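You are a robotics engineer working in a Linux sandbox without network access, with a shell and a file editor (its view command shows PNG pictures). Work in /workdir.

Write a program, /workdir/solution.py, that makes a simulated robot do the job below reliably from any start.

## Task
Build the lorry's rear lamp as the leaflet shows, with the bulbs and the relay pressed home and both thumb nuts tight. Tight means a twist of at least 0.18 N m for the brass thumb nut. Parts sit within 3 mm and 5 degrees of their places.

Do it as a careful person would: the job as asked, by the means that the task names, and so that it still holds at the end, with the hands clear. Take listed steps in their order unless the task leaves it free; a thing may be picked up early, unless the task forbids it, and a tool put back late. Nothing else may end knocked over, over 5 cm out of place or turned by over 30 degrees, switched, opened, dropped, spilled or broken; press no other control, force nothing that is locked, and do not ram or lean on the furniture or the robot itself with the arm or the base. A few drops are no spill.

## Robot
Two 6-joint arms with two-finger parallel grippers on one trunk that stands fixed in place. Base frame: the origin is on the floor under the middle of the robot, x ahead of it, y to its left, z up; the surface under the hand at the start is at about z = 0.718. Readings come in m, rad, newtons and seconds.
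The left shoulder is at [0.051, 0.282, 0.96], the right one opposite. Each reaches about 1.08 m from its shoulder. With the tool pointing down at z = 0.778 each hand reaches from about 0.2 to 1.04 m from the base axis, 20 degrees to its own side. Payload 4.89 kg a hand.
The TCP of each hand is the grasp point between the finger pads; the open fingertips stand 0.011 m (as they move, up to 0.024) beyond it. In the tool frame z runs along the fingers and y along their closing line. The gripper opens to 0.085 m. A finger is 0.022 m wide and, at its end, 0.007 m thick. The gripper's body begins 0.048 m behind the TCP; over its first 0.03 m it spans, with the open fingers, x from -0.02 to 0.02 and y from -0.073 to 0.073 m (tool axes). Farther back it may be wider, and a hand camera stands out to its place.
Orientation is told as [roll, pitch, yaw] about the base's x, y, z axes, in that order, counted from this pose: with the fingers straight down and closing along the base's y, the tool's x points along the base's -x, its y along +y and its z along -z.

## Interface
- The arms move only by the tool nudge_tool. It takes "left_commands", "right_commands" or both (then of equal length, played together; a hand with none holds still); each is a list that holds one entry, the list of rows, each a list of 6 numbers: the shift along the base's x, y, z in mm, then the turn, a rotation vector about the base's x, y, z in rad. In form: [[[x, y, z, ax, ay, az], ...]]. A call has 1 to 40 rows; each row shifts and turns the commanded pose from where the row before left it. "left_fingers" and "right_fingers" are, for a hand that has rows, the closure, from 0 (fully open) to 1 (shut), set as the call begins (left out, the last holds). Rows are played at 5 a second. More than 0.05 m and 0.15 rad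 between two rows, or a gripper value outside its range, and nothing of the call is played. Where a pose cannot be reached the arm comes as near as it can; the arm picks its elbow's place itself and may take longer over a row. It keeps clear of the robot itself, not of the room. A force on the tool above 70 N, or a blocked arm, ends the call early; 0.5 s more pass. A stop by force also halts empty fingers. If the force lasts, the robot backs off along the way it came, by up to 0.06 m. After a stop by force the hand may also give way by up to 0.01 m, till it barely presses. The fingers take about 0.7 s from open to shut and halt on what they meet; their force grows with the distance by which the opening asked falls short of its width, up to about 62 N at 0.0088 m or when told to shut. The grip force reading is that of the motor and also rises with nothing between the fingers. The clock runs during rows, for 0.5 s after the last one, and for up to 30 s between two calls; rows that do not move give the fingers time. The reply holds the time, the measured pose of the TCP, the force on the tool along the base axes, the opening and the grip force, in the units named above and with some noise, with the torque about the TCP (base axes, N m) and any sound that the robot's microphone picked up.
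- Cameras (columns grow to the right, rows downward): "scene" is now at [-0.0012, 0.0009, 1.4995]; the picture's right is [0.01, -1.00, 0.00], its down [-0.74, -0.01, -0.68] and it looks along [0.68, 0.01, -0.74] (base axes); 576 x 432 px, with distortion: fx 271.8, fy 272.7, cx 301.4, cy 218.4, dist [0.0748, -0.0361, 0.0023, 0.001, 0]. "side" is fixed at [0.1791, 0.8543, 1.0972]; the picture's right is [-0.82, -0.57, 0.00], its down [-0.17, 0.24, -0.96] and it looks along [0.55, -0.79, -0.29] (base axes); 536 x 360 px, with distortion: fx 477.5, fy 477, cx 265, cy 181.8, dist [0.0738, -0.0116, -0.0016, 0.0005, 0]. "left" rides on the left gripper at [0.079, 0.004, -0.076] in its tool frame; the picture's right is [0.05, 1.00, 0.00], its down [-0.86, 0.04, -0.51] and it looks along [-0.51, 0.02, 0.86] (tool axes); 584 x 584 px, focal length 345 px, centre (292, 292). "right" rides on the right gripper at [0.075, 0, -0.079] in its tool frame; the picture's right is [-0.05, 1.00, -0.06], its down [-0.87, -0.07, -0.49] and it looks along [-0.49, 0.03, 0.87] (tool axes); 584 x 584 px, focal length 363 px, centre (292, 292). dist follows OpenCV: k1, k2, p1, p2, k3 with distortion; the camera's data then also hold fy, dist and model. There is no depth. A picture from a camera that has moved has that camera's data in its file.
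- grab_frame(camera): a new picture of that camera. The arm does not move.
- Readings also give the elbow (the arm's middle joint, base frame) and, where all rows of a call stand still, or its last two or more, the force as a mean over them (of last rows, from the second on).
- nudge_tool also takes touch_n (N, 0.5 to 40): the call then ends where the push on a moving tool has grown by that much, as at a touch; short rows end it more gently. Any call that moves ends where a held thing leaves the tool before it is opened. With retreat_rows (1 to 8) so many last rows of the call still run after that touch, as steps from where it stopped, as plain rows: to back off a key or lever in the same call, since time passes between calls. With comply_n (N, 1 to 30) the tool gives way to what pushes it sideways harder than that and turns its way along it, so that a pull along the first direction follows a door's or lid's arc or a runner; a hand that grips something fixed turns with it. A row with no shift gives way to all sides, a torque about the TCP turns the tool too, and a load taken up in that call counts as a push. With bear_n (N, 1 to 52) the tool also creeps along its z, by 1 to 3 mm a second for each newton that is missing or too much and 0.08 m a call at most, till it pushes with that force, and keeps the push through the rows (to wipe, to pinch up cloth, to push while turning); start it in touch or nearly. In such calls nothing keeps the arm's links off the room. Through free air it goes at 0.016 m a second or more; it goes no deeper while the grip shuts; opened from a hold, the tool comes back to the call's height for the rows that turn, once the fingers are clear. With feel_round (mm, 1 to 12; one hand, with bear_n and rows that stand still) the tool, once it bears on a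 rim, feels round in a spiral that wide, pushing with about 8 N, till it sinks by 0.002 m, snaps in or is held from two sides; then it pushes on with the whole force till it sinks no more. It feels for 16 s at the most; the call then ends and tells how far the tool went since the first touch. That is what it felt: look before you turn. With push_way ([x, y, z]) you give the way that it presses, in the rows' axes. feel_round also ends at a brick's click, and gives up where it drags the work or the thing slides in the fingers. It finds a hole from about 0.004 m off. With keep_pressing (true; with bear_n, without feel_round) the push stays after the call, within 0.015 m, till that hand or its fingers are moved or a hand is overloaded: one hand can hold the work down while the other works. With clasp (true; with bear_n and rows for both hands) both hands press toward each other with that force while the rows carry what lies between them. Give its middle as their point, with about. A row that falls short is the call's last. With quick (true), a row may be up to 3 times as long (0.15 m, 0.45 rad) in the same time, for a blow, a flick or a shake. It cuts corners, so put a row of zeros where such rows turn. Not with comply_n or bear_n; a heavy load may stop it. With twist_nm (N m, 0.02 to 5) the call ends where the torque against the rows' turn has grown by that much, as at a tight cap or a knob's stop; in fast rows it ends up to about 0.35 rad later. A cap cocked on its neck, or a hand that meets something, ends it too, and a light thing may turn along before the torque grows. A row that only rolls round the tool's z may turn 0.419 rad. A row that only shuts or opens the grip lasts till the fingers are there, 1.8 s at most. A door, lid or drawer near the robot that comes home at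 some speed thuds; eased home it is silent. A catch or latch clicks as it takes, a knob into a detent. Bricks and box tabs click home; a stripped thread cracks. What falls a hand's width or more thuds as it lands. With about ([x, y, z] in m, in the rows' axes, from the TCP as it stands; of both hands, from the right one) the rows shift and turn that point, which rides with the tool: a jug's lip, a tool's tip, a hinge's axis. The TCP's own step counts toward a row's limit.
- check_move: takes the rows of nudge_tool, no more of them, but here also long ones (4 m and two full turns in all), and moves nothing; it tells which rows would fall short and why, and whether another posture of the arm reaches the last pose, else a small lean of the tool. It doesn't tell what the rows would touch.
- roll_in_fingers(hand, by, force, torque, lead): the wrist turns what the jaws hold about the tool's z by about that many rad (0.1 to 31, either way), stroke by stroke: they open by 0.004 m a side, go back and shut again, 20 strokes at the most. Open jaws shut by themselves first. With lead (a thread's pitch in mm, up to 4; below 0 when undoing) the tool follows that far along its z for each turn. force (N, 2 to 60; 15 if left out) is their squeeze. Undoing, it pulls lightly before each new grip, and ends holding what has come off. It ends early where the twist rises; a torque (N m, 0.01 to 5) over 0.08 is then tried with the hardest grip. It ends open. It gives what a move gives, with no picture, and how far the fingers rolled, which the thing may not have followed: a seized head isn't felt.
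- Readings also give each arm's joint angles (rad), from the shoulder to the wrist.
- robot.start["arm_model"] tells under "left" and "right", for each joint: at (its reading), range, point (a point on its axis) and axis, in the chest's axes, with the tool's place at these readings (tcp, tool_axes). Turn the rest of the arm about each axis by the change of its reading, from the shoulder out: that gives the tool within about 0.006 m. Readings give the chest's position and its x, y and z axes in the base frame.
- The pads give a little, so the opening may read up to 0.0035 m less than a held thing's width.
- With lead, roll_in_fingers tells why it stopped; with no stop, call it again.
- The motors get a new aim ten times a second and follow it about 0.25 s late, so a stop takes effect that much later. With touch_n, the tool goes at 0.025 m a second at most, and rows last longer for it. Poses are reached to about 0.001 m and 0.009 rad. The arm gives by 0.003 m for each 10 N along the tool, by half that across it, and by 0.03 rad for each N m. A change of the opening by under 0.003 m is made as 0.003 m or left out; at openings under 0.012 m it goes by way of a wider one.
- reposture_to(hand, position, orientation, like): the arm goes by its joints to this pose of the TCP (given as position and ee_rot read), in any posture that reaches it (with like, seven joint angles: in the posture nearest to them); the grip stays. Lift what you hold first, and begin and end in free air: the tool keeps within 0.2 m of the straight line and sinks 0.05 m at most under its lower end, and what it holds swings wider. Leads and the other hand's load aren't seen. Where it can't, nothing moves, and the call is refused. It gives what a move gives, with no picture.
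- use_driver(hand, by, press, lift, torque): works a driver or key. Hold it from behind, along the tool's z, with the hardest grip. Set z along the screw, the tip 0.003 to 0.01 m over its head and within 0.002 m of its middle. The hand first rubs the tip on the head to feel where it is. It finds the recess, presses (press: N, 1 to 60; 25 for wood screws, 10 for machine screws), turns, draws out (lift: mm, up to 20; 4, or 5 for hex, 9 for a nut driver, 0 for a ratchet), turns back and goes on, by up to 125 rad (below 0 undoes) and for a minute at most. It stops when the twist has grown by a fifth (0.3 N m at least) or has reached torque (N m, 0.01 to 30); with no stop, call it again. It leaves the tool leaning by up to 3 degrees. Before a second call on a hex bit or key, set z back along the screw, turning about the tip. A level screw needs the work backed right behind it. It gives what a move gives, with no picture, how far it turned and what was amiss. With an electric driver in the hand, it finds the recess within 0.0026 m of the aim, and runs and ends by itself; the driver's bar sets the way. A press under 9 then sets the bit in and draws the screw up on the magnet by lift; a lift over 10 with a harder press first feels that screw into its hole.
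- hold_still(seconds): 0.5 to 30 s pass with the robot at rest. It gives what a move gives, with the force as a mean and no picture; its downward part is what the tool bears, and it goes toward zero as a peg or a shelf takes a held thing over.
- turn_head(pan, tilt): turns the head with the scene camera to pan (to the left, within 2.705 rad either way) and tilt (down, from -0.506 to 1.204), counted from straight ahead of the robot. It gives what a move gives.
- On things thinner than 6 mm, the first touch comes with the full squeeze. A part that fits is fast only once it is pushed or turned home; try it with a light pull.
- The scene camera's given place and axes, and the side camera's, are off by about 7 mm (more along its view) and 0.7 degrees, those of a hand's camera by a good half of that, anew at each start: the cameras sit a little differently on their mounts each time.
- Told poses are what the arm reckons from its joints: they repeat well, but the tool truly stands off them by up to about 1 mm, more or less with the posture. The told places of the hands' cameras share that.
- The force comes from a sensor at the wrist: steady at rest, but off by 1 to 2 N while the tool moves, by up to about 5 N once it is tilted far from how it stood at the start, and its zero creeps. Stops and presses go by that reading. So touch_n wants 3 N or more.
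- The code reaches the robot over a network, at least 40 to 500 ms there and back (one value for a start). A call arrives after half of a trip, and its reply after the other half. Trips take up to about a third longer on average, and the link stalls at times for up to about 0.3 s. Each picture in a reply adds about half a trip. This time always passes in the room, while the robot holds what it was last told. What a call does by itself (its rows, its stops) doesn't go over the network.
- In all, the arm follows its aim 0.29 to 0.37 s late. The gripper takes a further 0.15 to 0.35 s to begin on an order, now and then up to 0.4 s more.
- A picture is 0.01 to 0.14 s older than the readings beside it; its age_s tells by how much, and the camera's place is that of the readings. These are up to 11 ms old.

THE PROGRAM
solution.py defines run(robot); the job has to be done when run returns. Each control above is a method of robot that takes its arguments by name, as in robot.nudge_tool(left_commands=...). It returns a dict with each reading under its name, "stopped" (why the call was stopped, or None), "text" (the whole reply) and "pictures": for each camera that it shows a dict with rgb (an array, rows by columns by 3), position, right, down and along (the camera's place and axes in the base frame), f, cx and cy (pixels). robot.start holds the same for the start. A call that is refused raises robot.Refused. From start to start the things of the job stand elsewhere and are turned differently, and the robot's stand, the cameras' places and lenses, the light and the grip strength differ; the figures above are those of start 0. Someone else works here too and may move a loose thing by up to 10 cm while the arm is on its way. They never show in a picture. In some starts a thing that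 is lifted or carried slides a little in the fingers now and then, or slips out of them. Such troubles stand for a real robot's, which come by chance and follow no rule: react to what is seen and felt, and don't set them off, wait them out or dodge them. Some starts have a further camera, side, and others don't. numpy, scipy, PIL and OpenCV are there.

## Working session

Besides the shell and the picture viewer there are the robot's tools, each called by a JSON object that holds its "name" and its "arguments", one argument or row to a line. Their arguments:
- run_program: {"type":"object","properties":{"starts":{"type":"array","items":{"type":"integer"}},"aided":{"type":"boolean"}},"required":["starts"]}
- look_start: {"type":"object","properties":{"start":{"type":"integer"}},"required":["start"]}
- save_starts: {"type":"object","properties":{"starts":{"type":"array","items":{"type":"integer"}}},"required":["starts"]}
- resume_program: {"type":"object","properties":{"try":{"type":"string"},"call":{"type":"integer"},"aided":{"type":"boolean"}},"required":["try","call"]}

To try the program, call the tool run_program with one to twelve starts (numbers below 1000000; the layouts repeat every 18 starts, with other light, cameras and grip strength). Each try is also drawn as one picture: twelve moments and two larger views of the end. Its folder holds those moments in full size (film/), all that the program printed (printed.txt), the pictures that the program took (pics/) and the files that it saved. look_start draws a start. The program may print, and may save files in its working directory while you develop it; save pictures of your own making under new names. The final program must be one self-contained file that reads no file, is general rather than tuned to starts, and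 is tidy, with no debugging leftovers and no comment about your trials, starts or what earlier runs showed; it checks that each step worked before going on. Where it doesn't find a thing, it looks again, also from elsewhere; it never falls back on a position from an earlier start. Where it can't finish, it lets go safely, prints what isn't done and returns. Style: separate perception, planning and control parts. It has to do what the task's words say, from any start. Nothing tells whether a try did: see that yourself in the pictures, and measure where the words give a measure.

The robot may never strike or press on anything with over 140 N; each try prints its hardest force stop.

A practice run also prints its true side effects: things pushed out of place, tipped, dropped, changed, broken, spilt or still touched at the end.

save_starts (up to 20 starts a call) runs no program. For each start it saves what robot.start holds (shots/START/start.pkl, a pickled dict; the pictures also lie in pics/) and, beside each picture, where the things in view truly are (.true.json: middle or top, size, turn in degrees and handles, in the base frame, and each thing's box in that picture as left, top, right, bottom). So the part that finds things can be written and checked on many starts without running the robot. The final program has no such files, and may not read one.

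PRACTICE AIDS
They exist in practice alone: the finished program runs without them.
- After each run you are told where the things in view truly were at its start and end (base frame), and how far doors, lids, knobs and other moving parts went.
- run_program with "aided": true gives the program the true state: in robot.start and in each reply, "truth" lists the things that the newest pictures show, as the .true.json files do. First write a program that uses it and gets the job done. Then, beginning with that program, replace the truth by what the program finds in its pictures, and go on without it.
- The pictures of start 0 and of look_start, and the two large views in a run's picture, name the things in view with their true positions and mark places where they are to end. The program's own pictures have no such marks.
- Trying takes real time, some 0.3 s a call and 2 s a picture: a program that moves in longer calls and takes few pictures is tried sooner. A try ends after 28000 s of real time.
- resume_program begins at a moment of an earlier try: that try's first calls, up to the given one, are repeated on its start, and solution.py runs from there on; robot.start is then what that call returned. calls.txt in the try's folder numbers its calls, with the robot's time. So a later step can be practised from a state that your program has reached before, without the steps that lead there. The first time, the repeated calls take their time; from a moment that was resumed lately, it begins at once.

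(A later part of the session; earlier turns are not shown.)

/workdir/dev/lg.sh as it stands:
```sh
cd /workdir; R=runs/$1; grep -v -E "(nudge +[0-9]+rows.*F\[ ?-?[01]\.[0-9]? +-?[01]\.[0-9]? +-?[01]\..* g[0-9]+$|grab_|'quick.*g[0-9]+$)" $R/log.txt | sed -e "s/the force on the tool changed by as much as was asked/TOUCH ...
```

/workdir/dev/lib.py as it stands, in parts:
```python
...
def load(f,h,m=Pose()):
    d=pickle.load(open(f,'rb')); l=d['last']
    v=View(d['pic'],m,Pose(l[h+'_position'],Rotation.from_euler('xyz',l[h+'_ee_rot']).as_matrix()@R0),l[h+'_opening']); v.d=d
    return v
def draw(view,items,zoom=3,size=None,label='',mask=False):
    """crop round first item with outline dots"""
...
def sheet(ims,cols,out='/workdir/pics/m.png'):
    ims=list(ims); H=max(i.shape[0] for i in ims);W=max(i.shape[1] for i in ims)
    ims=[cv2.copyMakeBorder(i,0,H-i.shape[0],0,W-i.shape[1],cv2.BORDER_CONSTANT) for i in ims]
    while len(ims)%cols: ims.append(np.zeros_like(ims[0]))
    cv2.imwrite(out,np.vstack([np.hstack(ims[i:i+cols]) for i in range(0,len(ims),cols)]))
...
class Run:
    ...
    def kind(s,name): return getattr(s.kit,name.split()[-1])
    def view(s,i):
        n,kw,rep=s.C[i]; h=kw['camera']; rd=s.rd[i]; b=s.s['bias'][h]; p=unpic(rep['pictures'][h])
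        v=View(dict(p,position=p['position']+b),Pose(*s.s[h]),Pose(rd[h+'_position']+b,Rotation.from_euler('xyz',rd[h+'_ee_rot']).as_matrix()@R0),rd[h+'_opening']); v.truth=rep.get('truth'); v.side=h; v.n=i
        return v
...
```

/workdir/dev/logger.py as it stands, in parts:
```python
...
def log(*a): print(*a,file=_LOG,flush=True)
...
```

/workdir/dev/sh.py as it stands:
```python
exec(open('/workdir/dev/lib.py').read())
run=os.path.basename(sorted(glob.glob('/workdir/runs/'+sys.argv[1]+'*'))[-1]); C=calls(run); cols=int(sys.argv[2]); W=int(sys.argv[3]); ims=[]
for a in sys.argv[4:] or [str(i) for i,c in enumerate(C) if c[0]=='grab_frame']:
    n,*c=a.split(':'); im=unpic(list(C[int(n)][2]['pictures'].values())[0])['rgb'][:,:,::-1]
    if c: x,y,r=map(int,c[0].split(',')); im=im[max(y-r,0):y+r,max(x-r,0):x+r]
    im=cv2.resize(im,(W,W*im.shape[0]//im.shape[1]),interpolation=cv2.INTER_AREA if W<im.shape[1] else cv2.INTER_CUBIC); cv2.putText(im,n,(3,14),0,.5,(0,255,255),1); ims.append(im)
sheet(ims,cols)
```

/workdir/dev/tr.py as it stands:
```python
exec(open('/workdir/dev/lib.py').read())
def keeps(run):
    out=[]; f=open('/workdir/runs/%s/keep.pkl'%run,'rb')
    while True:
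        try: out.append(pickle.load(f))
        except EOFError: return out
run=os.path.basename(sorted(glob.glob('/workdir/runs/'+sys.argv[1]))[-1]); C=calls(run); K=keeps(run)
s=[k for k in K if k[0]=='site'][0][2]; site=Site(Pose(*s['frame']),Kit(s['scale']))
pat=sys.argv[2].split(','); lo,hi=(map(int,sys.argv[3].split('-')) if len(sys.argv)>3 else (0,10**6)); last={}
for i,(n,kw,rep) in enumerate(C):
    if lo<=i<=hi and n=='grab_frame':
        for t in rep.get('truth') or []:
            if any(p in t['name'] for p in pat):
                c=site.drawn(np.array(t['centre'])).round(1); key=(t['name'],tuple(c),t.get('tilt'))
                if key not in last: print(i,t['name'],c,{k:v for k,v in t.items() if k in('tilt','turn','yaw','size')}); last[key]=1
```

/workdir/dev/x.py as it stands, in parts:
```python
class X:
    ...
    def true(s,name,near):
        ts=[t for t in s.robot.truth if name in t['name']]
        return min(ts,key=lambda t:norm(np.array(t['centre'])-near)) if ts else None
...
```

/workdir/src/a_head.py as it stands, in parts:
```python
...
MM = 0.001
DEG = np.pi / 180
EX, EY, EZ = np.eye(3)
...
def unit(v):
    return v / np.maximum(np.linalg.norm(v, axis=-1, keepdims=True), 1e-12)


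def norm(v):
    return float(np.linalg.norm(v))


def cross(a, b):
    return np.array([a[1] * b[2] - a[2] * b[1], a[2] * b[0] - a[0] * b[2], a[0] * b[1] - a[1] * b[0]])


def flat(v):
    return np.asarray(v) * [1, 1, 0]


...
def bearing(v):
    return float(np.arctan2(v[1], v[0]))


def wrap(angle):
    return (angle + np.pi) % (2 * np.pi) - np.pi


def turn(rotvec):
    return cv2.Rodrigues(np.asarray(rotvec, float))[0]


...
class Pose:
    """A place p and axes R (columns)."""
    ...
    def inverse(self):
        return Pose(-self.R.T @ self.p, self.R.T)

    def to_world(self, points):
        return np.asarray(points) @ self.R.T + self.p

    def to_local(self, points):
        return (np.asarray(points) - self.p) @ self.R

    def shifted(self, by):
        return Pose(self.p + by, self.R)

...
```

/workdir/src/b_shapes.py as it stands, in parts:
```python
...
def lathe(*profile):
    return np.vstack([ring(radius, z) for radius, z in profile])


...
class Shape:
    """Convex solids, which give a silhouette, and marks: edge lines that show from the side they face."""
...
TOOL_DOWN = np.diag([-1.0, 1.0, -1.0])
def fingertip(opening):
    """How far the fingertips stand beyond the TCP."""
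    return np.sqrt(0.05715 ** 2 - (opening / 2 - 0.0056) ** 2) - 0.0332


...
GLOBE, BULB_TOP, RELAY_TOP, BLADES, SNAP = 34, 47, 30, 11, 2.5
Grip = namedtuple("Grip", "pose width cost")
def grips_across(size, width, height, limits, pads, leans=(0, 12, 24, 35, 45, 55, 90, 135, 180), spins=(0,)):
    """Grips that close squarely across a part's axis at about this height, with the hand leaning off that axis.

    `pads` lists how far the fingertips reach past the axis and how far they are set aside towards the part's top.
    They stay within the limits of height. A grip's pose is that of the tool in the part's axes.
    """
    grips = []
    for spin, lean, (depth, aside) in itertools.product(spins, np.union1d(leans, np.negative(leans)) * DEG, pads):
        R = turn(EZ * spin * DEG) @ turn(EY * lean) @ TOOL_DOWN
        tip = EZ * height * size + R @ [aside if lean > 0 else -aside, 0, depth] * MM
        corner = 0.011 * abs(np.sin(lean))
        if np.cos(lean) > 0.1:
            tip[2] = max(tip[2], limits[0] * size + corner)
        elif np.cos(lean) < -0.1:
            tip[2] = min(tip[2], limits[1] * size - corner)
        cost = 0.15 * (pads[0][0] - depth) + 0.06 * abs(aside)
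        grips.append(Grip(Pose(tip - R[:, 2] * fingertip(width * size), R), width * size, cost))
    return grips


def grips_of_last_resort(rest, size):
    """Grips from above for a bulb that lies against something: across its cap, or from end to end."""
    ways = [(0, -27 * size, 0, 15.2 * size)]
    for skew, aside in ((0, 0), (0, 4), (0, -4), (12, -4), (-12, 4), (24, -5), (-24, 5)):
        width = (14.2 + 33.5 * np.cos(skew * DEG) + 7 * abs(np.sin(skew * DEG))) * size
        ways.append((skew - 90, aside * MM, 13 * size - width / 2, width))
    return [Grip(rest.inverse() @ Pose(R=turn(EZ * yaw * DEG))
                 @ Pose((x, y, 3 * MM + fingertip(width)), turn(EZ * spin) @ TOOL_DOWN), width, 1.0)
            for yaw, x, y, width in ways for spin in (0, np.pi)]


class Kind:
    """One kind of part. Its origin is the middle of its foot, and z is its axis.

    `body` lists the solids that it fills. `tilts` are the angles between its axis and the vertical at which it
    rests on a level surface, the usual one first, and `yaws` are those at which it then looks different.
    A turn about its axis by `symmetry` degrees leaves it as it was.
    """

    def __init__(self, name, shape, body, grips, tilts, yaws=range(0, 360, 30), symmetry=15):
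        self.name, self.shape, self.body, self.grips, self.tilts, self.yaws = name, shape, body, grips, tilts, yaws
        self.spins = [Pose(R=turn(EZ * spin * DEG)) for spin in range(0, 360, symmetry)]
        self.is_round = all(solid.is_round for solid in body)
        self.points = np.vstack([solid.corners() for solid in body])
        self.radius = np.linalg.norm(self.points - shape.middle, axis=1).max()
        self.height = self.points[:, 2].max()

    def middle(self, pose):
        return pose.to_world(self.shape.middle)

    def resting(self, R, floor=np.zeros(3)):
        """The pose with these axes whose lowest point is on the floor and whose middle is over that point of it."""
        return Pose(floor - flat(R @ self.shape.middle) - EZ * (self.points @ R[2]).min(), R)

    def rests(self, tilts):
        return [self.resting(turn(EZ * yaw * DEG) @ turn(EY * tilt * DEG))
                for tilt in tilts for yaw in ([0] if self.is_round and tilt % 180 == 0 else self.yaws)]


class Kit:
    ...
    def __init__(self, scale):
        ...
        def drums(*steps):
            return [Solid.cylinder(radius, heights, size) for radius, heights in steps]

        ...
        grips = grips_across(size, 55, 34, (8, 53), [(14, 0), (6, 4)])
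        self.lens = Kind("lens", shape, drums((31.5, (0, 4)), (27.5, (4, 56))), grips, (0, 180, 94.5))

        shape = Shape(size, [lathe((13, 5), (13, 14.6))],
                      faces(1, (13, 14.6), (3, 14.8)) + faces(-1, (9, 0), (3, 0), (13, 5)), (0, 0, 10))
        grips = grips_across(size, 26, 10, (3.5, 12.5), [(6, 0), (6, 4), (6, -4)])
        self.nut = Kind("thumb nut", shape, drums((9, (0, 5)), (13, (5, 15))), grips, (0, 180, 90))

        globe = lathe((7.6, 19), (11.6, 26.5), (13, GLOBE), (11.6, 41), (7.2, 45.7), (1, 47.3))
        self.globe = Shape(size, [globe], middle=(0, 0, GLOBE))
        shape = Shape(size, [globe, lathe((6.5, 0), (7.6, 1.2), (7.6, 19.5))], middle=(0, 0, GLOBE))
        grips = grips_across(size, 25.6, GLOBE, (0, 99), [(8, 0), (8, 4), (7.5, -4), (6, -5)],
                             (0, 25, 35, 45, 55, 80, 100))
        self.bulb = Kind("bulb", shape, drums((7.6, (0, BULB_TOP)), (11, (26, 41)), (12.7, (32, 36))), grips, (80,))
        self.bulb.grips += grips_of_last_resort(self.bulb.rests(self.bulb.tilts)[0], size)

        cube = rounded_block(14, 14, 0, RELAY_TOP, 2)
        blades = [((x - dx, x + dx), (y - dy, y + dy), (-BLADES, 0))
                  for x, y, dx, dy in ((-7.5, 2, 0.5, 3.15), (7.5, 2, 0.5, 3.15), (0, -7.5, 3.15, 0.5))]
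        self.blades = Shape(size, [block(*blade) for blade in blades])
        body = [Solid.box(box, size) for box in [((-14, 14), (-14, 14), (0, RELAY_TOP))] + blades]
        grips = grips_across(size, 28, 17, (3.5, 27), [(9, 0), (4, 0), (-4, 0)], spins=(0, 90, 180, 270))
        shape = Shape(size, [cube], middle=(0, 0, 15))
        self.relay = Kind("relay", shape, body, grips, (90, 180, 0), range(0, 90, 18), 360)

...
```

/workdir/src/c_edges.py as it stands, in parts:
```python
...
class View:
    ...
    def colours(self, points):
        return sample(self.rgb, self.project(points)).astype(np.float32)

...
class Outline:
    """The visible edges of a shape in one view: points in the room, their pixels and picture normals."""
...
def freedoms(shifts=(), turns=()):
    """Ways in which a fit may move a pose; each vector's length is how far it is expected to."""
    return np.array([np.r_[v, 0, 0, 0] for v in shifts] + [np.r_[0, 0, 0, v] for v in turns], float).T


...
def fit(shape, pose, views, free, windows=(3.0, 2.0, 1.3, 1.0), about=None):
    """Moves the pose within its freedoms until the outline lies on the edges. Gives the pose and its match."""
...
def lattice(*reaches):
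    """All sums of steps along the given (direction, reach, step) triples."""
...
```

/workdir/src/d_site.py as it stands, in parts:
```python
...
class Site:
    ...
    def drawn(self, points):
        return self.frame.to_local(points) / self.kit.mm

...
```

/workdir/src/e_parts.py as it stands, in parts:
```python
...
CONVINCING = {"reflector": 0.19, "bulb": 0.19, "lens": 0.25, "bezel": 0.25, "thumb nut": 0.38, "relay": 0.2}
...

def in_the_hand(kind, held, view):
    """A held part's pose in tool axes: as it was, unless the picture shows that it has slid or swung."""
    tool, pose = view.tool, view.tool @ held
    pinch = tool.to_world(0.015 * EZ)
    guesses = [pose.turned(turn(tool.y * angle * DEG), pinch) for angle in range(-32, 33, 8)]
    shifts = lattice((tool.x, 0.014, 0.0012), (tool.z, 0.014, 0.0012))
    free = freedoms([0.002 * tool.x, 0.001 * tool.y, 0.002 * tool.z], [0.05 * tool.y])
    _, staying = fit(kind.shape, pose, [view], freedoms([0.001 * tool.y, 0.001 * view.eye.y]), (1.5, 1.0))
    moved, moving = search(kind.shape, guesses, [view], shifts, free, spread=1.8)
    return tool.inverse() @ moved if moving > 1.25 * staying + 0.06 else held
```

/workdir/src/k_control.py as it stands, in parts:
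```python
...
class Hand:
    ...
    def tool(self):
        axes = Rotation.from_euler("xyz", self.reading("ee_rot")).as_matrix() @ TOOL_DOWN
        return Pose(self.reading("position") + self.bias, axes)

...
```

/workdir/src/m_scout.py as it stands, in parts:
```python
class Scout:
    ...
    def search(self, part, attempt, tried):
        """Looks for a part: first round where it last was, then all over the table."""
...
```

```bash
cd /workdir && grep -h -E "^SEEN.*bulb at.*23.5\]" runs/011_start*/log.txt | cut -c1-110 | head -30; sh dev/lg.sh 011_start11 170 | awk '/INHAND #170/{f=1} f' | head -22; ls runs/011_start11; tail -5 runs/011_start11/calls.txt | cut -c1-200
```

```text
SEEN #179 bulb at[-80. 24. 23.5] t0 err[ 0.3 -0.4 0. ] T0 s0.63 [-0.2  0.2 -0.1]
SEEN #233 bulb at[-0. 24. 23.5] t0 err[-0.2 -0.8 0. ] T0 s0.62 [-0.  -0.1  0. ]
SEEN #176 bulb at[-80. 24. 23.5] t0 err[-0.1 0.3 -1.5] T0 s0.63 [-0.   0.4 -0.1]
SEEN #213 bulb at[ 0. 24. 23.5] t0 err[ 0.3 -0.3 -1.5] T0 s0.52 [-0.7  0.8 -0.6]
SEEN #278 bulb at[80. 24. 23.5] t0 err[-0.2 -0.8 -1.5] T0 s0.58 [-0.4  0.7 -0.4]
SEEN #190 bulb at[-80. 24. 23.5] t0 err[ 0.1 0.4 -1. ] T0 s0.54 [-0.1 -0.1 -0. ]
SEEN #229 bulb at[ 0. 24. 23.5] t0 err[-0.6 -0. -1. ] T0 s0.43 [-0.  -0.2  0. ]
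SEEN #272 bulb at[80. 24. 23.5] t0 err[-0.2 0.5 -1. ] T0 s0.59 [ 0.4 -0.1  0.2]
SEEN #188 bulb at[-80. 24. 23.5] t0 err[-0.6 0.2 -1. ] T0 s0.60 [-0.2  0.3 -0.2]
SEEN #246 bulb at[ 0. 24. 23.5] t0 err[-0.3 -0.1 -1. ] T0 s0.59 [ 0.   0.3 -0.1]
SEEN #282 bulb at[80. 24. 23.5] t0 err[-0.9 -0.4 -1. ] T0 s0.55 [-0.  -0.5 -0.1]
SEEN #203 bulb at[-80. 24. 23.5] t0 err[ 0.7 -1.6 -0.8] T0 s0.57 [-0.3  1.5  0. ]
SEEN #190 bulb at[-80. 24. 23.5] t0 err[-0.9 -0. -1.1] T0 s0.43 [ 0.1 -0.   0.1]
SEEN #278 bulb at[-0. 24. 23.5] t0 err[-0.4 0.2 -1.1] T0 s0.56 [0.1 0.2 0. ]
SEEN #337 bulb at[80. 24. 23.5] t0 err[ 1.1 0.4 -1.1] T0 s0.52 [-0.3 -0.9  0.1]
SEEN #271 bulb at[-80. 24. 23.5] t0 err[ 0.9 -0.9 -1.4] T0 s0.48 [-0.2  0.8 -0.1]
SEEN #305 bulb at[-0. 24. 23.5] t0 err[ 0.5 -0.8 -1.4] T0 s0.60 [-0.6  0.4 -0.4]
SEEN #346 bulb at[80. 24. 23.5] t0 err[ 0.1 -0.7 -1.4] T0 s0.59 [-0.4  0.3 -0.3]
SEEN #304 bulb at[-80. 24. 23.5] t0 err[ 0.3 -1. -0.5] T0 s0.60 [-0.6  0.3 -0.3]
SEEN #179 bulb at[-80. 24. 23.5] t0 err[-1.8 -0. -1.3] T0 s0.54 [ 1.  -0.1  0.5]
SEEN #217 bulb at[-0. 24. 23.5] t0 err[-1. 1.4 -1.3] T0 s0.40 [ 0.8 -1.3  0.2]
SEEN #252 bulb at[80. 24. 23.5] t0 err[-0.2 0.9 -1.3] T0 s0.48 [-0.2 -0.9 -0.2]
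SEEN #180 bulb at[-80. 24. 23.5] t0 err[ 0.7 -0.5 -1.1] T0 s0.45 [0.1 0.1 0. ]
SEEN #216 bulb at[-0. 24. 23.5] t0 err[ 0.4 0. -1.1] T0 s0.45 [ 0.3 -0.1  0.2]
SEEN #306 bulb at[80. 24. 23.5] t0 err[ 1. -0.5 -1.1] T0 s0.55 [-0.3 -0.5 -0.3]
INHAND #170 bulb at[-79.3 24.9 59.8] t0 err[-1.1 0.7 1. ] T1 s0.10 MOVED at[-78.3 26.7 58.8] t0 err[ 0.4 -0.4 0. ] T1 s0.25
#171 {touch_n: 5} 3rows l t303 p[800.4 20.5 804.9] r[ 0.3 -44.8 -15.5] F[-1.9 -0.6 1. ] T[ 0.1 -0.2 0.12] op23.7 g22
#173 {touch_n: 5} 10rows l t306 p[799.5 21.1 788.1] r[ 0.3 -44.3 -14.9] F[-1.8 -0.4 2. ] T[ 0.05 -0.21 0.08] op23.7 g23 @ 8 : TOUCH
LOWER #173 True [ 0.2 -0.3  3.5]
#175 {f: 0.53} 2rows l t309 p[799.3 20.8 795.7] r[ 0.3 -44.3 -14.9] F[-1.6 0.2 0.6] T[ 0. -0.22 0.03] op40.3 g0
SEEN #178 bulb at[-80. 24. 26.] t0 err[ 0.1 -0.6 0.3] T0 s0.37 [-0.   0.2 -0.2]
#181 {touch_n: 4} 13rows l t318 p[816. 16.5 809.9] r[ -0.3 0.1 -15. ] F[0.3 0.8 0.9] T[-0.09 0.04 0.01] op0.0 g34 @ 11 : TOUCH
#182 1rows l t319 p[816.2 16.4 809.7] r[ -0.3 0. -15. ] F[0.3 1.3 3.9] T[-0.13 0.07 0.02] op0.0 g35
#183 1rows l t320 p[816.9 16.1 809.6] r[ -0.3 -0.1 -15. ] F[-0.8 1.8 8.9] T[-0.12 0.05 0.01] op0.0 g34
#184 1rows l t321 p[816.5 16.1 809.5] r[ -0.2 -0.3 -15. ] F[-0.3 1.6 12.6] T[-0.09 0.02 0.01] op0.0 g34
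#185 1rows l t322 p[816.7 16. 809.4] r[ -0.2 -0.4 -15. ] F[-0.9 2.2 17.7] T[-0.07 0.07 0.02] op0.0 g34
#186 1rows l t323 p[817.2 15.9 809.1] r[ -0.2 -0.4 -15. ] F[-0.6 2.3 20.6] T[-0.08 0.06 0.02] op0.0 g37
#187 1rows l t324 p[817.5 15.8 808.7] r[ -0.2 -0.6 -15. ] F[ 0.6 1.8 23.9] T[-0.01 0.01 0.02] op0.0 g37
#188 1rows l t325 p[817.4 16.3 808.1] r[ -0.1 -0.6 -15. ] F[-2.6 3.4 27.8] T[-0.05 0.05 0.01] op0.0 g36 {heard: snap}
SEEN #190 bulb at[-80. 24. 23.5] t0 err[ 0.1 0.4 -1. ] T0 s0.54 [-0.1 -0.1 -0. ]
==== STEP bulb  #190 t327
EXAMINE #194 bulb at[-447.5 39.6 -12.4] t80 err[-0.1 -0. 1.4] T80 s0.29
PLAN bulb L c3.7 tilt45/35 w24 op40/40 seat
SEEN #197 bulb at[-447.5 39.6 -12.4] t80 err[-0.1 -0. 1.4] T80 s0.55 [0.  0.4 0. ]
#198 {touch_n: 5} 8rows l t342 p[855.5 341.9 746.3] r[ 0. 45.2 -127.2] F[-1.7 2.2 -0.3] T[-0.22 -0.21 -0.24] op40.0 g0
#199 2rows l t343 p[854. 342. 746.2] r[ 0. 45.2 -127.7] F[-1.5 2. -1.2] T[-0.14 -0.23 -0.21] op40.0 g0
#200 2rows l t344 p[855.1 341.7 746. ] r[ 0. 45.2 -127.2] F[-1.7 2.1 -0.8] T[-0.18 -0.22 -0.23] op40.0 g0
calls.pkl
calls.txt
film
film.png
keep.pkl
log.txt
pics
printed.txt
solution.py
542 1235.8 s nudge_tool
543 1236.7 s nudge_tool
544 1238.5 s nudge_tool
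545 1238.7 s grab_frame
546 1242.7 s nudge_tool
```

```bash
cd /workdir && cat > dev/u3.py <<'EOF'
import re,glob,sys,numpy as np
rows=[]
for f in sorted(glob.glob('runs/%s_start*/log.txt'%sys.argv[1])):
    s=f.split('start')[1].split('/')[0]; cur=None
    for l in open(f):
        if l.startswith('INHAND'):
            e=re.findall(r'err\[([^\]]*)\]',l); w=l.split()
            cur=dict(s=s,n=w[1],kind=w[2],err=np.array(e[-1].split(),float) if e else np.full(3,99),ev=[],T=re.findall(r' [tT](\d+)',l)[-2:])
        elif cur and l.startswith('#') and ('touch_n' in l and 'stopped' in l or 'bear_n' in l):
            z=float(re.search(r' p\[([^\]]*)\]',l).group(1).split()[2]); cur['ev'].append(('F' if 'feel' in l else 'B' if 'bear' in l else 't',z))
        elif cur and l.startswith('LOWER'):
            h=float(re.search(r'\[([^\]]*)\]',l).group(1).split()[2])
            if cur['ev']: z0=cur['ev'][-1][1]-h; rows.append((cur['kind'],np.hypot(*cur['err'][:2]),'%s%s e%.1f/%.1f %s'%(s,cur['n'],np.hypot(*cur['err'][:2]),cur['err'][2],''.join('%s%.1f'%(a,z-z0) for a,z in cur['ev']))))
            cur=None
for k in sorted({r[0] for r in rows}):
    print(k,' | '.join(r[2] for r in sorted(rows) if r[0]==k and r[1]<float(sys.argv[2])))
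EOF
python3 dev/u3.py 011 3.5 | grep -v ^relay; python3 - <<'EOF'
import json,glob,collections,numpy as np,pickle
D=collections.defaultdict(list)
for s in range(18):
    T={}
    for f in glob.glob('/workdir/shots/%d/pics/*.true.json'%s):
        j=json.load(open(f)); j=j if isinstance(j,list) else j.get('things',j)
        for t in j: T[t['name'],tuple(t.get('centre',t.get('top',())))]=t
    H=[t for t in T.values() if 'housing' in t['name']]
    if not H: continue
    H=H[0]; sc=H['size'][0]/.33
    for t in T.values():
        if 'centre' in t: 
            z=(t['centre'][2]-H['centre'][2])*1000/sc+6; D[t['name'].split()[-1],t.get('tilt'),round(z/6)].append(z)
for k,v in sorted(D.items(),key=str):
    if len(v)>2: print(k,len(v),'%.2f +- %.2f'%(np.mean(v),np.std(v)))
EOF
```

```text
bezel 10#361 e0.2/-0.5 t42.4F27.6t27.5F16.6t16.5F10.5 | 10#399 e0.5/-0.4 t0.5 | 6#432 e0.5/-0.3 t21.6F1.1t1.1 | 9#390 e0.7/0.6 t0.9 | 11#350 e0.8/-17.4 t32.3F23.3t23.3F12.9t12.5F6.7 | 4#434 e0.8/-0.5 t16.3F-1.7t-1.6 | 8#339 e0.8/0.2 t21.4F11.3t11.3F-2.4t-2.4 | 2#375 e1.2/-9.0 t43.0F14.4t14.4F2.7t2.7 | 10#370 e1.5/-9.5 t45.8F33.6t33.5F25.2t25.2F11.2 | 11#360 e1.6/-3.6 t45.3F-3.0t-3.0 | 2#366 e3.0/-11.8 t44.8F32.2t28.2F-8.4
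bulb 10#257 e0.3/0.7 t1.8 | 1#226 e0.4/1.2 t14.2F7.7t7.0F-0.1t-0.2 | 8#230 e0.5/-0.3 t1.0 | 2#200 e0.5/2.5 t1.4 | 11#170 e0.6/0.0 t3.5 | 6#286 e0.6/0.2 t1.9 | 2#257 e0.7/-0.6 t13.7F3.7t3.7 | 3#181 e0.8/0.4 t2.3 | 0#210 e0.9/0.7 t13.8F1.6t1.1 | 8#192 e0.9/-0.1 t13.4F0.3t0.1 | 10#154 e1.0/0.6 t2.1 | 9#156 e1.1/1.6 t2.3 | 1#203 e1.2/0.4 t-0.9 | 11#204 e1.2/1.3 t14.1F3.8t4.0 | 8#157 e1.2/0.5 t5.0F0.6t0.2 | 0#155 e1.3/0.1 t13.1F1.8t1.8 | 6#321 e1.3/-0.6 t13.4F3.5t3.5 | 4#291 e1.3/-1.7 t-2.3 | 0#192 e1.4/1.5 t0.1 | 4#164 e1.5/-0.7 t12.1F6.7t6.6F-0.2t-0.3 | 4#248 e1.5/0.2 t13.5F6.6t6.5F-0.1t-0.1 | 7#254 e1.5/-0.7 t-2.4 | 5#158 e1.6/0.4 t14.7F8.2t8.3F1.8t1.8 | 2#163 e1.8/-0.1 t14.2F0.7t-0.2 | 11#246 e2.2/-0.5 t12.3F1.9t1.5 | 6#251 e2.7/-0.8 t12.5F-0.2t-0.2 | 3#221 e2.8/-1.3 t14.6F10.1t10.2F6.8t6.8F3.2 | 10#225 e2.9/-7.1 t-4.1
lens 8#317 e0.1/1.5 t2.5 | 2#318 e0.3/-0.8 t0.2 | 4#352 e0.3/-1.0 t0.4 | 6#412 e0.3/0.5 t1.1 | 2#295 e0.4/0.5 t1.2 | 10#336 e0.4/0.1 t1.5 | 6#392 e0.5/0.2 t1.3 | 10#316 e0.6/0.3 t0.8 | 9#345 e0.6/0.1 t1.0 | 11#327 e0.7/1.4 t1.3 | 8#267 e0.7/-0.1 t25.9F1.2t1.2 | 11#305 e0.8/1.2 t2.0 | 4#375 e0.9/-0.3 t0.8 | 11#284 e0.9/1.2 t1.3 | 9#370 e1.0/0.5 t1.1 | 6#365 e1.1/1.2 t2.1 | 2#342 e1.2/-0.0 t1.4 | 9#321 e1.4/1.5 t1.6 | 10#292 e2.6/0.1 t4.4 | 8#296 e2.8/0.2 t11.4F3.0t2.8
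reflector 9#114 e0.1/-0.4 t0.4 | 1#92 e0.1/-0.3 t0.7 | 11#115 e0.1/1.0 t1.5 | 11#145 e0.2/0.9 t0.6 | 3#156 e0.2/0.7 t13.0F-1.0t-1.0 | 9#96 e0.2/1.4 t1.4 | 6#117 e0.4/0.6 t1.1 | 7#197 e0.4/1.6 t0.9 | 10#92 e0.4/0.3 t1.1 | 3#94 e0.4/0.4 t0.7 | 4#95 e0.4/-0.1 t1.0 | 5#113 e0.4/-0.5 t1.0 | 5#94 e0.4/0.2 t0.6 | 8#93 e0.4/0.3 t1.1 | 10#111 e0.5/0.5 t1.0 | 0#118 e0.6/0.7 t1.0 | 1#141 e0.6/-0.3 t0.9 | 2#112 e0.6/-0.1 t0.8 | 3#135 e0.6/0.3 t9.1F-1.0t-1.2 | 8#115 e0.6/0.9 t1.8 | 8#137 e0.6/0.6 t0.9 | 6#141 e0.6/0.1 t1.2 | 10#130 e0.6/0.5 t1.3 | 2#137 e0.6/-1.0 t0.3 | 11#95 e0.7/1.0 t1.2 | 2#91 e0.8/-0.0 t1.3 | 4#145 e0.8/0.2 t0.7 | 7#177 e0.9/1.8 t1.2 | 0#136 e1.0/-0.5 t-0.1 | 4#120 e1.0/-0.4 t1.2 | 9#133 e1.0/-0.7 t-0.1 | 5#138 e1.0/-1.1 t-0.2 | 6#94 e1.1/-0.2 t1.2 | 0#95 e1.1/-0.9 t-0.6 | 7#158 e1.7/1.6 t0.8 | 1#113 e3.1/-4.3 t14.5F-3.6t-3.6
thumb 6#499 e0.2/0.3 t6.4F-0.5t-0.5 | 10#421 e0.3/0.5 t-0.6 | 4#520 e0.3/-0.5 t5.8F-0.6t-0.6 | 4#498 e0.4/0.2 t6.3F0.2t0.2 | 6#464 e0.5/0.1 t6.4F-0.8t-0.8 | 8#367 e0.6/-0.1 t6.2F-0.8t-0.8 | 9#417 e0.6/1.0 t1.6 | 10#454 e0.7/0.1 t-0.1 | 8#404 e0.7/0.6 t-0.1 | 11#432 e0.8/0.9 t0.4 | 9#456 e0.8/0.7 t1.4 | 4#462 e0.8/0.2 t1.0 | 11#389 e0.9/1.0 t0.4
('bezel', 0, 0) 18 -0.07 +- 0.29
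('board', 0, -2) 15 -11.52 +- 0.47
('bulb', 80, -1) 26 -4.32 +- 0.40
('bulb', 80, -2) 14 -13.27 +- 0.29
('bulb', 81, -2) 9 -13.18 +- 0.32
('housing', 0, 1) 18 6.00 +- 0.00
('lens', 0, 1) 11 3.91 +- 0.04
('lens', 0, 2) 33 12.87 +- 0.49
('nut', 0, -1) 24 -7.62 +- 0.43
('nut', 0, -3) 12 -16.58 +- 0.43
('reflector', 0, -2) 24 -11.12 +- 0.30
('reflector', 0, 0) 24 -2.12 +- 0.29
('reflector', 15, -1) 3 -5.37 +- 0.16
('relay', 90, -2) 8 -10.19 +- 0.32
('relay', 90, 0) 10 -1.02 +- 0.32
('shorts', None, 2) 11 9.76 +- 0.73
```

```bash
cd /workdir && awk '/STEP bezel/{f=1} f' runs/011_start10/log.txt | head -32 | sed -e "s/the force on the tool changed by as much as was asked/TOUCH/; s/; the commanded pose is now the measured one//; s/stopped in row/@/; s/(left hand)//; s/(right hand)//; s/, 'push_way': .0, 0, -1.//; s/'the \(right\|left\) tool went since the first touch': //; s/nudge //; s/'//g" | grep -v grab | cut -c1-230; grep SITE runs/011_start10/log.txt; python3 dev/tr.py 011_start10 lens,bezel,housing 340-372 | cut -c1-50,80-; python3 dev/sh.py 011_start10 3 420 350 361 370
```

```text
==== STEP bezel  #344 t676
#345 {quick: True, right_fingers: 0.0} 12rows r t680 p[800.3 8.3 909.6] r[ 0.1 -19.8 -29.9] F[-0.3 1.1 0.3] T[-0.14 -0.06 -0.06] op85.1 g0
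#347 {quick: True, right_fingers: 0.0} 10rows r t684 p[862.4 -21.7 911.2] r[-1.9 -7.5 40.4] F[-0.6 0.6 0.5] T[-0.07 -0.09 -0.03] op85.1 g0
EXAMINE #348 bezel at[ 0.9 145. -0.4] t0 err[ 0. -0.1 0.1] T0 s0.40
PLAN bezel L c1.2 tilt10/10 w71 op85/85 seat
#349 {quick: True} 16rows r t690 p[ 451.3 -499.5 999.7] r[0.1 0.2 0.3] F[0.2 0.8 0.3] T[-0.09 0.01 -0.03] op85.1 g0
#350 {quick: True, left_fingers: 0.0} 21rows l t696 p[861.4 -22.3 783.8] r[ 0.1 -9.8 -45.8] F[-0.5 1.1 0.4] T[-0.16 -0.06 -0.04] op85.1 g0
#351 2rows l t697 p[861.4 -22.3 783.8] r[ 0.1 -9.8 -45.8] F[-0.1 1. 0.7] T[-0.14 0. -0.05] op85.1 g0
#352 2rows l t698 p[862.6 -22.3 782.5] r[ 0.1 -9.8 -45.8] F[-0.4 1. 0.9] T[-0.13 -0.04 -0.04] op85.1 g0
#353 2rows l t700 p[862.5 -23.3 783.9] r[ -0.6 -9.8 -45.7] F[0. 1.4 0.5] T[-0.2 -0.01 -0.04] op85.1 g0
SEEN #354 bezel at[ 0.9 145. -0.4] t0 err[ 0. -0.1 0.1] T0 s0.40 [ 0.  0. -0.]
#355 {touch_n: 5} 7rows l t703 p[862.6 -23.1 748.3] r[ -0.6 -9.8 -45.7] F[0. 1.2 1. ] T[-0.14 -0.01 -0.03] op85.1 g0
#356 2rows l t704 p[862.6 -22.2 748.8] r[ 0.1 -9.8 -45.8] F[0.1 0.7 0.7] T[-0.09 0.01 -0.03] op85.1 g0
#357 2rows l t706 p[862.5 -22.5 748.7] r[ 0.1 -9.8 -45.8] F[0.2 0.8 0.9] T[-0.09 0.04 -0.04] op85.1 g0
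#358 {left_fingers: 0.226} 2rows l t708 p[862.5 -22.4 748.8] r[ -0.3 -10.2 -45.8] F[-0.1 0.7 0.7] T[-0.07 0. -0.04] op70.4 g20
#359 1rows l t709 p[862.5 -22.4 748.8] r[ -0.3 -10.2 -45.8] F[0. 0.6 1. ] T[-0.06 0.01 -0.05] op70.4 g20
#360 9rows l t712 p[742.5 -16. 825.1] r[ 0. -9.9 -63.5] F[ 0.4 0.8 -0.8] T[-0.1 0.06 -0.04] op70.4 g20
INHAND #361 bezel at[ 0.7 23.6 77.3] t0 err[-0.2 0.1 -0.5] T0 s0.33 
#362 {touch_n: 5} 3rows l t714 p[743.2 -15.4 814. ] r[ 0. -10. -63.5] F[-0.1 1. -0.6] T[-0.11 0. -0.02] op70.4 g20
#363 {touch_n: 5} 22rows l t717 p[743.5 -15.4 800.3] r[ 0. -9.9 -63.5] F[ 0. 1. -0.8] T[-0.12 -0.05 -0.05] op69.9 g20 @ 7 : TOUCH
#364 {bear_n: 8, feel_round: 4} 2rows l t724 p[742.6 -15.3 785.5] r[ -0.6 -9.5 -61.2] F[-0.4 1.1 1.4] T[-0.14 -0.05 -0.03] op69.7 g17 {[-0.0007, 0.0004, -0.0148]} @ 2 : it sank and bears again, or is held from two sides
#365 {touch_n: 5} 12rows l t725 p[742.6 -15.3 785.4] r[ -0.6 -9.5 -61.2] F[0. 0.6 1.6] T[-0.16 0.01 0. ] op69.7 g17 @ 3 : TOUCH
#366 {bear_n: 8, feel_round: 4} 2rows l t733 p[741.8 -14.9 774.5] r[ 0. -8.8 -58.9] F[0.6 0.9 1.7] T[-0.07 0.03 -0.04] op69.7 g16 {[-0.0006, 0.0003, -0.0109]} @ 2 : it sank and bears again, or is held from two sides
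#367 {touch_n: 5} 9rows l t735 p[741.9 -14.9 774.4] r[ 0. -8.9 -58.9] F[0.1 1.1 1.1] T[-0.2 0.01 -0.04] op69.7 g16 @ 3 : TOUCH
#368 {bear_n: 8, feel_round: 4} 2rows l t749 p[741.2 -14.6 768.4] r[ -0.3 -9.6 -57.8] F[0.5 0.7 0.9] T[-0.14 -0.05 -0.05] op69.7 g16 {[-0.0008, 0.0001, -0.006]} @ 2 : it sank and bears again, or is held from two sides
LOWER #368 False [-1.8  0.7 10.5]
#369 9rows l t752 p[741.3 -14.6 825.1] r[ -0.3 -9.6 -57.8] F[-0.1 0.9 -1.8] T[-0.17 -0.02 -0.04] op69.7 g20
SITE [718.75 -11.93 737.42] -93.30848501300895 0.9834675630260321 [array([ 0.4 , -0.03, -0.15]), array([0., 0., 0.])]
344 amber lamp lens [-80.8  24.1  29.1] {'size': [86.0, 'tilt': 0}
344 red lamp lens [-0.3 23.7 29.1] {'size': [0.0620, 'tilt': 0}
344 white lamp lens [79.1 24.2 29.1] {'size': [0.0.0, 'tilt': 0}
344 chrome lamp bezel [  0.9 144.9  -0.4] {'size': -76.0, 'tilt': 0}
344 rear lamp housing [-1.   0.2  5.7] {'size': [03.0, 'tilt': 0}
361 chrome lamp bezel [ 0.7 23.7 77.9] {'size': [04.0, 'tilt': 0}
370 amber lamp lens [-79.6  22.1  87. ] {'size': [88.0, 'tilt': 2}
370 red lamp lens [-0.2 22.7 29.1] {'size': [0.0620, 'tilt': 0}
370 white lamp lens [80.2 23.2 29.1] {'size': [0.00, 'tilt': 0}
370 chrome lamp bezel [ 0.8 22.7 87. ] {'size': [03.0, 'tilt': 10}
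370 rear lamp housing [0.1 0.3 5.7] {'size': [0.32, 'tilt': 0}Traceback (most recent call last):
  File "/workdir/dev/sh.py", line 4, in <module>
    n,*c=a.split(':'); im=unpic(list(C[int(n)][2]['pictures'].values())[0])['rgb'][:,:,::-1]
                                ~~~~~~~~~~~~~~~~~~~~~~~~~~~~~~~~~~~~~~~^^^
IndexError: list index out of range
```

```bash
cd /workdir && cat > dev/u4.py <<'EOF'
exec(open('/workdir/dev/lib.py').read())
E={}
for s in range(12):
    R=Run('011_start%d'%s); site=R.site
    for h in ('right','left'):
        ids=[i for i,c in enumerate(R.C) if c[0]=='grab_frame' and c[1]['camera']==h][:8]
        for j,i in enumerate(ids):
            v=R.view(i); P,sc=fit(R.kit.housing,site.frame,[v],freedoms([.005*EX,.005*EY],[.03*EZ]))
            E.setdefault(j,[]).append(np.r_[site.drawn(P.p)[:2],wrap(bearing(P.x)-bearing(site.frame.x))/DEG,sc,Outline(R.kit.housing,P,v).share])
for j,e in E.items(): e=np.array(e); print(j,'mean',e.mean(0),'sd',e.std(0)[:3],'max',abs(e).max(0)[:3],'minscore %.2f'%e[:,3].min())
EOF
python3 dev/u4.py
```

```text
0 mean [-0.03  0.06 -0.    0.73  0.95] sd [0.17 0.12 0.03] max [0.48 0.46 0.06] minscore 0.67
1 mean [-0.05  0.02  0.01  0.69  0.92] sd [0.18 0.08 0.04] max [0.39 0.19 0.1 ] minscore 0.61
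2 mean [-0.09  0.06 -0.02  0.67  0.96] sd [0.17 0.14 0.05] max [0.35 0.32 0.18] minscore 0.58
3 mean [-0.04  0.01  0.    0.72  0.55] sd [0.15 0.09 0.03] max [0.47 0.27 0.06] minscore 0.59
4 mean [ 0.05 -0.04  0.    0.71  0.81] sd [0.16 0.12 0.03] max [0.38 0.32 0.05] minscore 0.64
5 mean [-0.03  0.01  0.01  0.7   0.87] sd [0.16 0.06 0.03] max [0.44 0.13 0.07] minscore 0.59
6 mean [ 0.   -0.05 -0.01  0.73  0.88] sd [0.13 0.09 0.04] max [0.28 0.24 0.1 ] minscore 0.65
7 mean [-0.04 -0.03  0.01  0.74  0.72] sd [0.15 0.06 0.04] max [0.39 0.17 0.08] minscore 0.68
```

```bash
cd /workdir && cat > dev/u5.py <<'EOF'
exec(open('/workdir/dev/lib.py').read())
# mean rectified picture of held bulbs, in drawing mm, placed by the truth
ims=[];acc=[]
for s in range(12):
    R=Run('011_start%d'%s); kit=R.kit
    for w,n,k in R.K:
        if w=='inhand' and k['kind']=='bulb':
            v=R.view(n); P=v.tool@Pose(*k['held']); m=P.to_world([0,0,23.5*kit.mm]); t=min([t for t in v.truth if 'bulb' in t['name']],key=lambda t:norm(m-t['centre']),default=None)
            if t and norm(m-t['centre'])<.003 and t['tilt']<=1 and abs(unit(v.eye.p-m)@P.z)<.3:
                P=P.shifted(t['centre']-m); front=unit(np.cross(P.z,np.cross(v.eye.p-P.p,P.z))); side=np.cross(front,P.z)
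                a,u=np.meshgrid(np.arange(-16,16,.1),np.arange(51,-4,-.1))
                pts=P.p+kit.mm*(a[...,None]*side+u[...,None]*P.z); acc.append(v.colours(pts)); ims.append(P.to_local(v.eye.p)/kit.mm)
e=np.array(ims); print(len(acc),np.hypot(e[:,0],e[:,1]).round(),e[:,2].round())
out=[]
for im in [np.mean(acc,0)]+acc[:18:7]:
    im=im.astype(np.uint8)[:,:,::-1].copy()
    for z in range(0,51,5): cv2.line(im,(0,510-z*10),(14,510-z*10),(0,255,255)); cv2.putText(im,str(z),(16,514-z*10),0,.35,(0,255,255))
    for r,z in ((6.5,0),(7.6,1.2),(7.6,19),(11.6,26.5),(13,34),(11.6,41),(7.2,45.7),(1,47.3)):
        for sg in (1,-1): cv2.circle(im,(int(160+sg*r*10),int(510-z*10)),2,(0,0,255),-1)
    out.append(im)
sheet(out,4)
EOF
python3 dev/u5.py
```

```text
10 [142. 134. 128. 126. 130. 136. 130. 127. 131. 143.] [67. 27. 63. 63. 42. 43. 45. 45. 63. 47.]
```

View /workdir/pics/m.png

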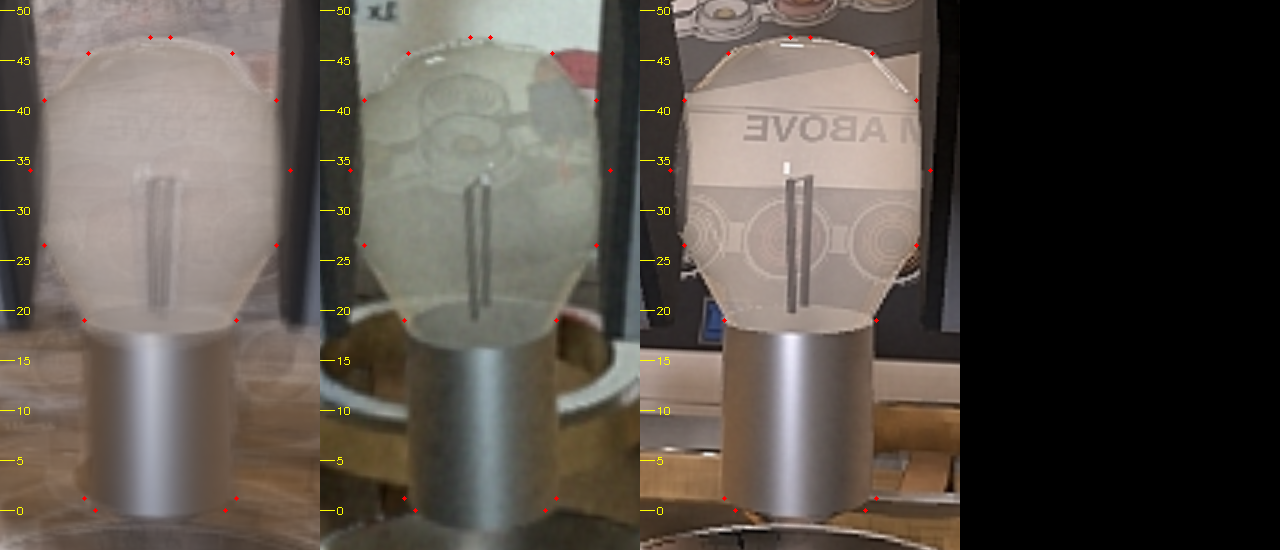

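```bash
cd /workdir && python3 - <<'EOF'
import re
p='src/b_shapes.py'; s=open(p).read()
old=s[s.index("        globe = lathe((7.6, 19)"):s.index("        cube = rounded_block")]
new='''        globe = lathe((7.5, 19), (11.5, 26.5), (13, GLOBE), (11.5, 41), (7, 45.5), (1, BULB_TOP))
        self.globe = Shape(size, [globe], middle=(0, 0, GLOBE))
        shape = Shape(size, [globe, lathe((5.5, 0), (7.5, 2), (7.5, 19.5))], middle=(0, 0, GLOBE))
        grips = grips_across(size, 25.2, GLOBE, (0, 99), [(8, 0), (8, 4), (7.5, -4), (6, -5), (4.5, 0), (3, 0)],
                             (0, 25, 35, 45, 55, 80, 100))
        grips += grips_across(size, 15, 7, (-9, 99), [(4.5, 0)], (55, 80, 100, 125))
        self.bulb = Kind("bulb", shape, drums((6.7, (0, BULB_TOP)), (11, (26, 41)), (12.4, (32, 36))), grips, (80,))
        self.bulb.grips += grips_along(self.bulb.rests(self.bulb.tilts)[0], size)

'''
s=s.replace(old,new)
old=s[s.index("def grips_of_last_resort"):s.index("class Kind")]
new='''def grips_along(rest, size):
    """Grips from above and from end to end, for a bulb that lies against something."""
    grips = []
    for skew, aside in ((0, 0), (0, 4), (0, -4), (12, -4), (-12, 4), (24, -5), (-24, 5)):
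        width = (14.2 + 33.5 * np.cos(skew * DEG) + 7 * abs(np.sin(skew * DEG))) * size
        over = rest.inverse() @ Pose(R=turn(EZ * (skew - 90) * DEG))
        place = (aside * MM, 13 * size - width / 2, 3 * MM + fingertip(width))
        grips += [Grip(over @ Pose(place, turn(EZ * spin) @ TOOL_DOWN), width, 1.5) for spin in (0, np.pi)]
    return grips


'''
s=s.replace(old,new)
s=s.replace("cost = 0.15 * (pads[0][0] - depth) + 0.06 * abs(aside)","cost = 0.15 * (pads[0][0] - depth) + 0.06 * abs(aside) + 0.5 * max(5 - abs(depth), 0) ** 2")
open(p,'w').write(s)
p='src/e_parts.py'; s=open(p).read()
s=s[:s.index("def in_the_hand")]+'''def sits_as_gripped(kind, held, view):
    """Whether the picture shows a held part within about three millimetres of where it was gripped."""
    tool, pose = view.tool, view.tool @ held
    shifts = lattice((tool.x, 0.009, MM), (tool.y, MM, MM), (tool.z, 0.009, MM))
    found, score = search(kind.shape, [pose], [view], shifts, freedoms(0.003 * np.eye(3)))
    return score > CONVINCING[kind.name] and norm(flat(found.p - pose.p)) < 3 * MM
'''
open(p,'w').write(s)
EOF
cat > dev/u6.py <<'EOF'
exec(open('/workdir/dev/lib.py').read())
o=[]
for s in range(12):
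    R=Run('011_start%d'%s); kit=R.kit; kind=kit.bulb
    for w,n,k in R.K:
        if w=='inhand' and k['kind']=='bulb':
            v=R.view(n); P=v.tool@Pose(*k['held']); m=P.to_world([0,0,23.5*kit.mm]); t=min([t for t in v.truth if 'bulb' in t['name']],key=lambda t:norm(m-t['centre']),default=None)
            if P.z[2]<.9: continue
            tool=v.tool
            shifts = lattice((tool.x, 0.009, MM), (tool.y, MM, MM), (tool.z, 0.009, MM))
            F, score = search(kind.shape, [P], [v], shifts, freedoms(0.003 * np.eye(3)))
            d=unit(flat(tool.z+tool.x*.01)); 
            o.append('%d:%d T%d s%.2f true %.1f/%.1f meas %.1f/%.1f'%(s,n,t['tilt'],score,(t['centre']-m)@d*1000,(t['centre']-m)[2]*1000,(F.p-P.p)@d*1000,(F.p-P.p)[2]*1000))
for i in range(0,len(o),3): print(' | '.join(x.ljust(48) for x in o[i:i+3]))
EOF
python3 dev/u6.py
```

```text
0:155 T1 s0.31 true 1.2/-0.3 meas 2.3/-0.0       | 0:210 T2 s0.20 true 0.9/-0.7 meas 3.3/-0.7       | 1:166 T1 s0.15 true 1.1/-0.8 meas 5.4/-1.8      
1:226 T1 s0.23 true 1.5/-0.7 meas 1.9/-0.6       | 2:163 T2 s0.25 true 1.7/0.1 meas 1.4/-6.1        | 2:222 T1 s0.21 true 1.5/-0.8 meas 2.4/-1.3      
2:257 T0 s0.23 true 2.1/0.2 meas 7.3/-1.4        | 3:181 T1 s0.18 true 0.8/-0.4 meas 8.5/3.0        | 3:221 T1 s0.25 true 0.9/-0.3 meas 3.5/-1.5      
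3:233 T19 s0.20 true -3.8/12.5 meas -1.5/10.8    | 3:242 T5 s0.23 true -3.8/3.6 meas -1.8/2.7       | 3:287 T70 s0.21 true 8.3/6.8 meas 4.6/5.2       
4:164 T1 s0.25 true 1.4/-0.4 meas 4.4/-1.4       | 4:202 T3 s0.26 true 1.1/-0.6 meas 3.2/-0.6       | 4:214 T67 s0.20 true 7.6/5.0 meas -6.3/-5.1     
4:248 T12 s0.24 true 2.6/-0.0 meas 3.3/0.8       | 4:310 T1 s0.26 true 0.3/-0.9 meas 1.4/-0.7       | 5:158 T1 s0.33 true 1.7/-0.4 meas 1.9/0.2       
6:165 T0 s0.22 true 0.8/0.5 meas 6.7/-2.5        | 6:170 T3 s0.15 true -11.7/6.9 meas -3.9/3.8      | 6:181 T27 s0.15 true -12.5/10.8 meas -6.6/7.0   
6:214 T0 s0.25 true 0.6/-0.2 meas 5.0/-0.8       | 6:223 T53 s0.22 true -14.1/8.7 meas 4.3/5.4      | 6:251 T0 s0.07 true 1.1/-0.6 meas 9.9/-3.8      
6:286 T1 s0.18 true 0.4/-0.2 meas 4.0/-1.9       | 6:321 T0 s0.18 true 1.3/0.6 meas 4.4/-0.8        | 7:221 T1 s0.22 true 0.9/-1.1 meas 7.2/-2.3      
7:271 T1 s0.23 true 0.6/-2.3 meas 7.4/-3.9       | 7:279 T1 s0.17 true -6.6/6.0 meas -2.5/6.5       | 7:318 T1 s0.27 true 0.9/-1.2 meas 4.2/-0.7      
7:329 T10 s0.23 true -5.8/0.5 meas 2.4/0.4       | 7:337 T14 s0.14 true -4.3/1.4 meas 10.8/-2.4     | 7:412 T89 s0.12 true -7.8/11.7 meas 10.8/-2.5   
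8:157 T1 s0.28 true 2.2/-0.4 meas 0.8/0.4        | 8:192 T1 s0.31 true 0.6/0.1 meas 0.7/-9.3        | 8:230 T1 s0.44 true 0.3/0.3 meas 0.0/0.8        
9:156 T2 s0.17 true 1.0/-1.6 meas 7.2/-3.7       | 9:194 T0 s0.14 true 0.6/-0.2 meas 8.4/-4.2       | 9:230 T7 s0.17 true -1.2/-1.1 meas 8.7/-2.9     
9:239 T2 s0.10 true 12.9/-1.5 meas 9.3/2.1       | 9:251 T132 s0.13 true -22.3/12.3 meas 11.9/-4.3  | 9:284 T1 s0.32 true 1.2/-0.8 meas 4.0/-1.3      
10:154 T3 s0.14 true 0.7/-0.6 meas 0.7/-1.3      | 10:189 T2 s0.14 true 0.7/-0.3 meas 0.9/-1.3      | 10:257 T0 s0.18 true 0.3/-0.7 meas 2.7/-2.6     
11:170 T1 s0.22 true 1.2/-1.0 meas 3.6/-0.9      | 11:204 T2 s0.18 true 1.2/-1.3 meas 4.5/-1.8      | 11:246 T0 s0.43 true 1.2/-0.7 meas 1.4/-0.2     
```

```bash
cd /workdir && cat > dev/u7.py <<'EOF'
exec(open('/workdir/dev/lib.py').read())
ims=[]
for a in '1:166 6:214 9:194 8:230 7:221 11:246'.split():
    s,n=a.split(':'); R=Run('011_start'+s); k=[k for k in R.K if k[0]=='inhand' and k[1]==int(n)][0][2]; v=R.view(int(n)); kind=R.kind(k['kind']); kit=R.kit
    P=v.tool@Pose(*k['held']); m=P.to_world([0,0,23.5*kit.mm]); t=min([t for t in v.truth if 'bulb' in t['name']],key=lambda t:norm(m-t['centre']))
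    P=P.shifted(t['centre']-m)
    print(a,'scale %.3f'%kit.scale,t['size'],'f',v.f,'mount',R.s[v.side][0]*1000,'op',v.opening)
    h=v.opening/2; z=fingertip(v.opening)
    fing=Shape(1,[],[(np.array([(-.011,sg*h,z-.03),(-.011,sg*h,z),(.011,sg*h,z),(.011,sg*h,z-.03)]),-EZ) for sg in (1,-1)])
    v.clear[:]=1
    ims.append(draw(v,[(kind.shape,P),(fing,v.tool)],size=420,label=a))
sheet(ims,3)
EOF
python3 dev/u7.py
```

```text
1:166 scale 0.933 [0.024, 0.024, 0.044] f [373.9 373.9] mount [-0.56 -1.45 -2.83] op 0.023
6:214 scale 0.949 [0.025, 0.025, 0.045] f [361.6 361.6] mount [-1.37  1.26  4.6 ] op 0.0235
9:194 scale 0.988 [0.026, 0.026, 0.047] f [354. 354.] mount [ 0.86  0.86 -1.12] op 0.0248
8:230 scale 0.951 [0.025, 0.025, 0.045] f [416.1 416.1] mount [0.8  1.86 9.2 ] op 0.0236
7:221 scale 0.985 [0.026, 0.026, 0.046] f [383. 383.] mount [-2.48 -1.86 -3.95] op 0.0248
11:246 scale 0.936 [0.024, 0.024, 0.044] f [425.9 425.9] mount [ 3.64 -0.56 -2.22] op 0.0232
```

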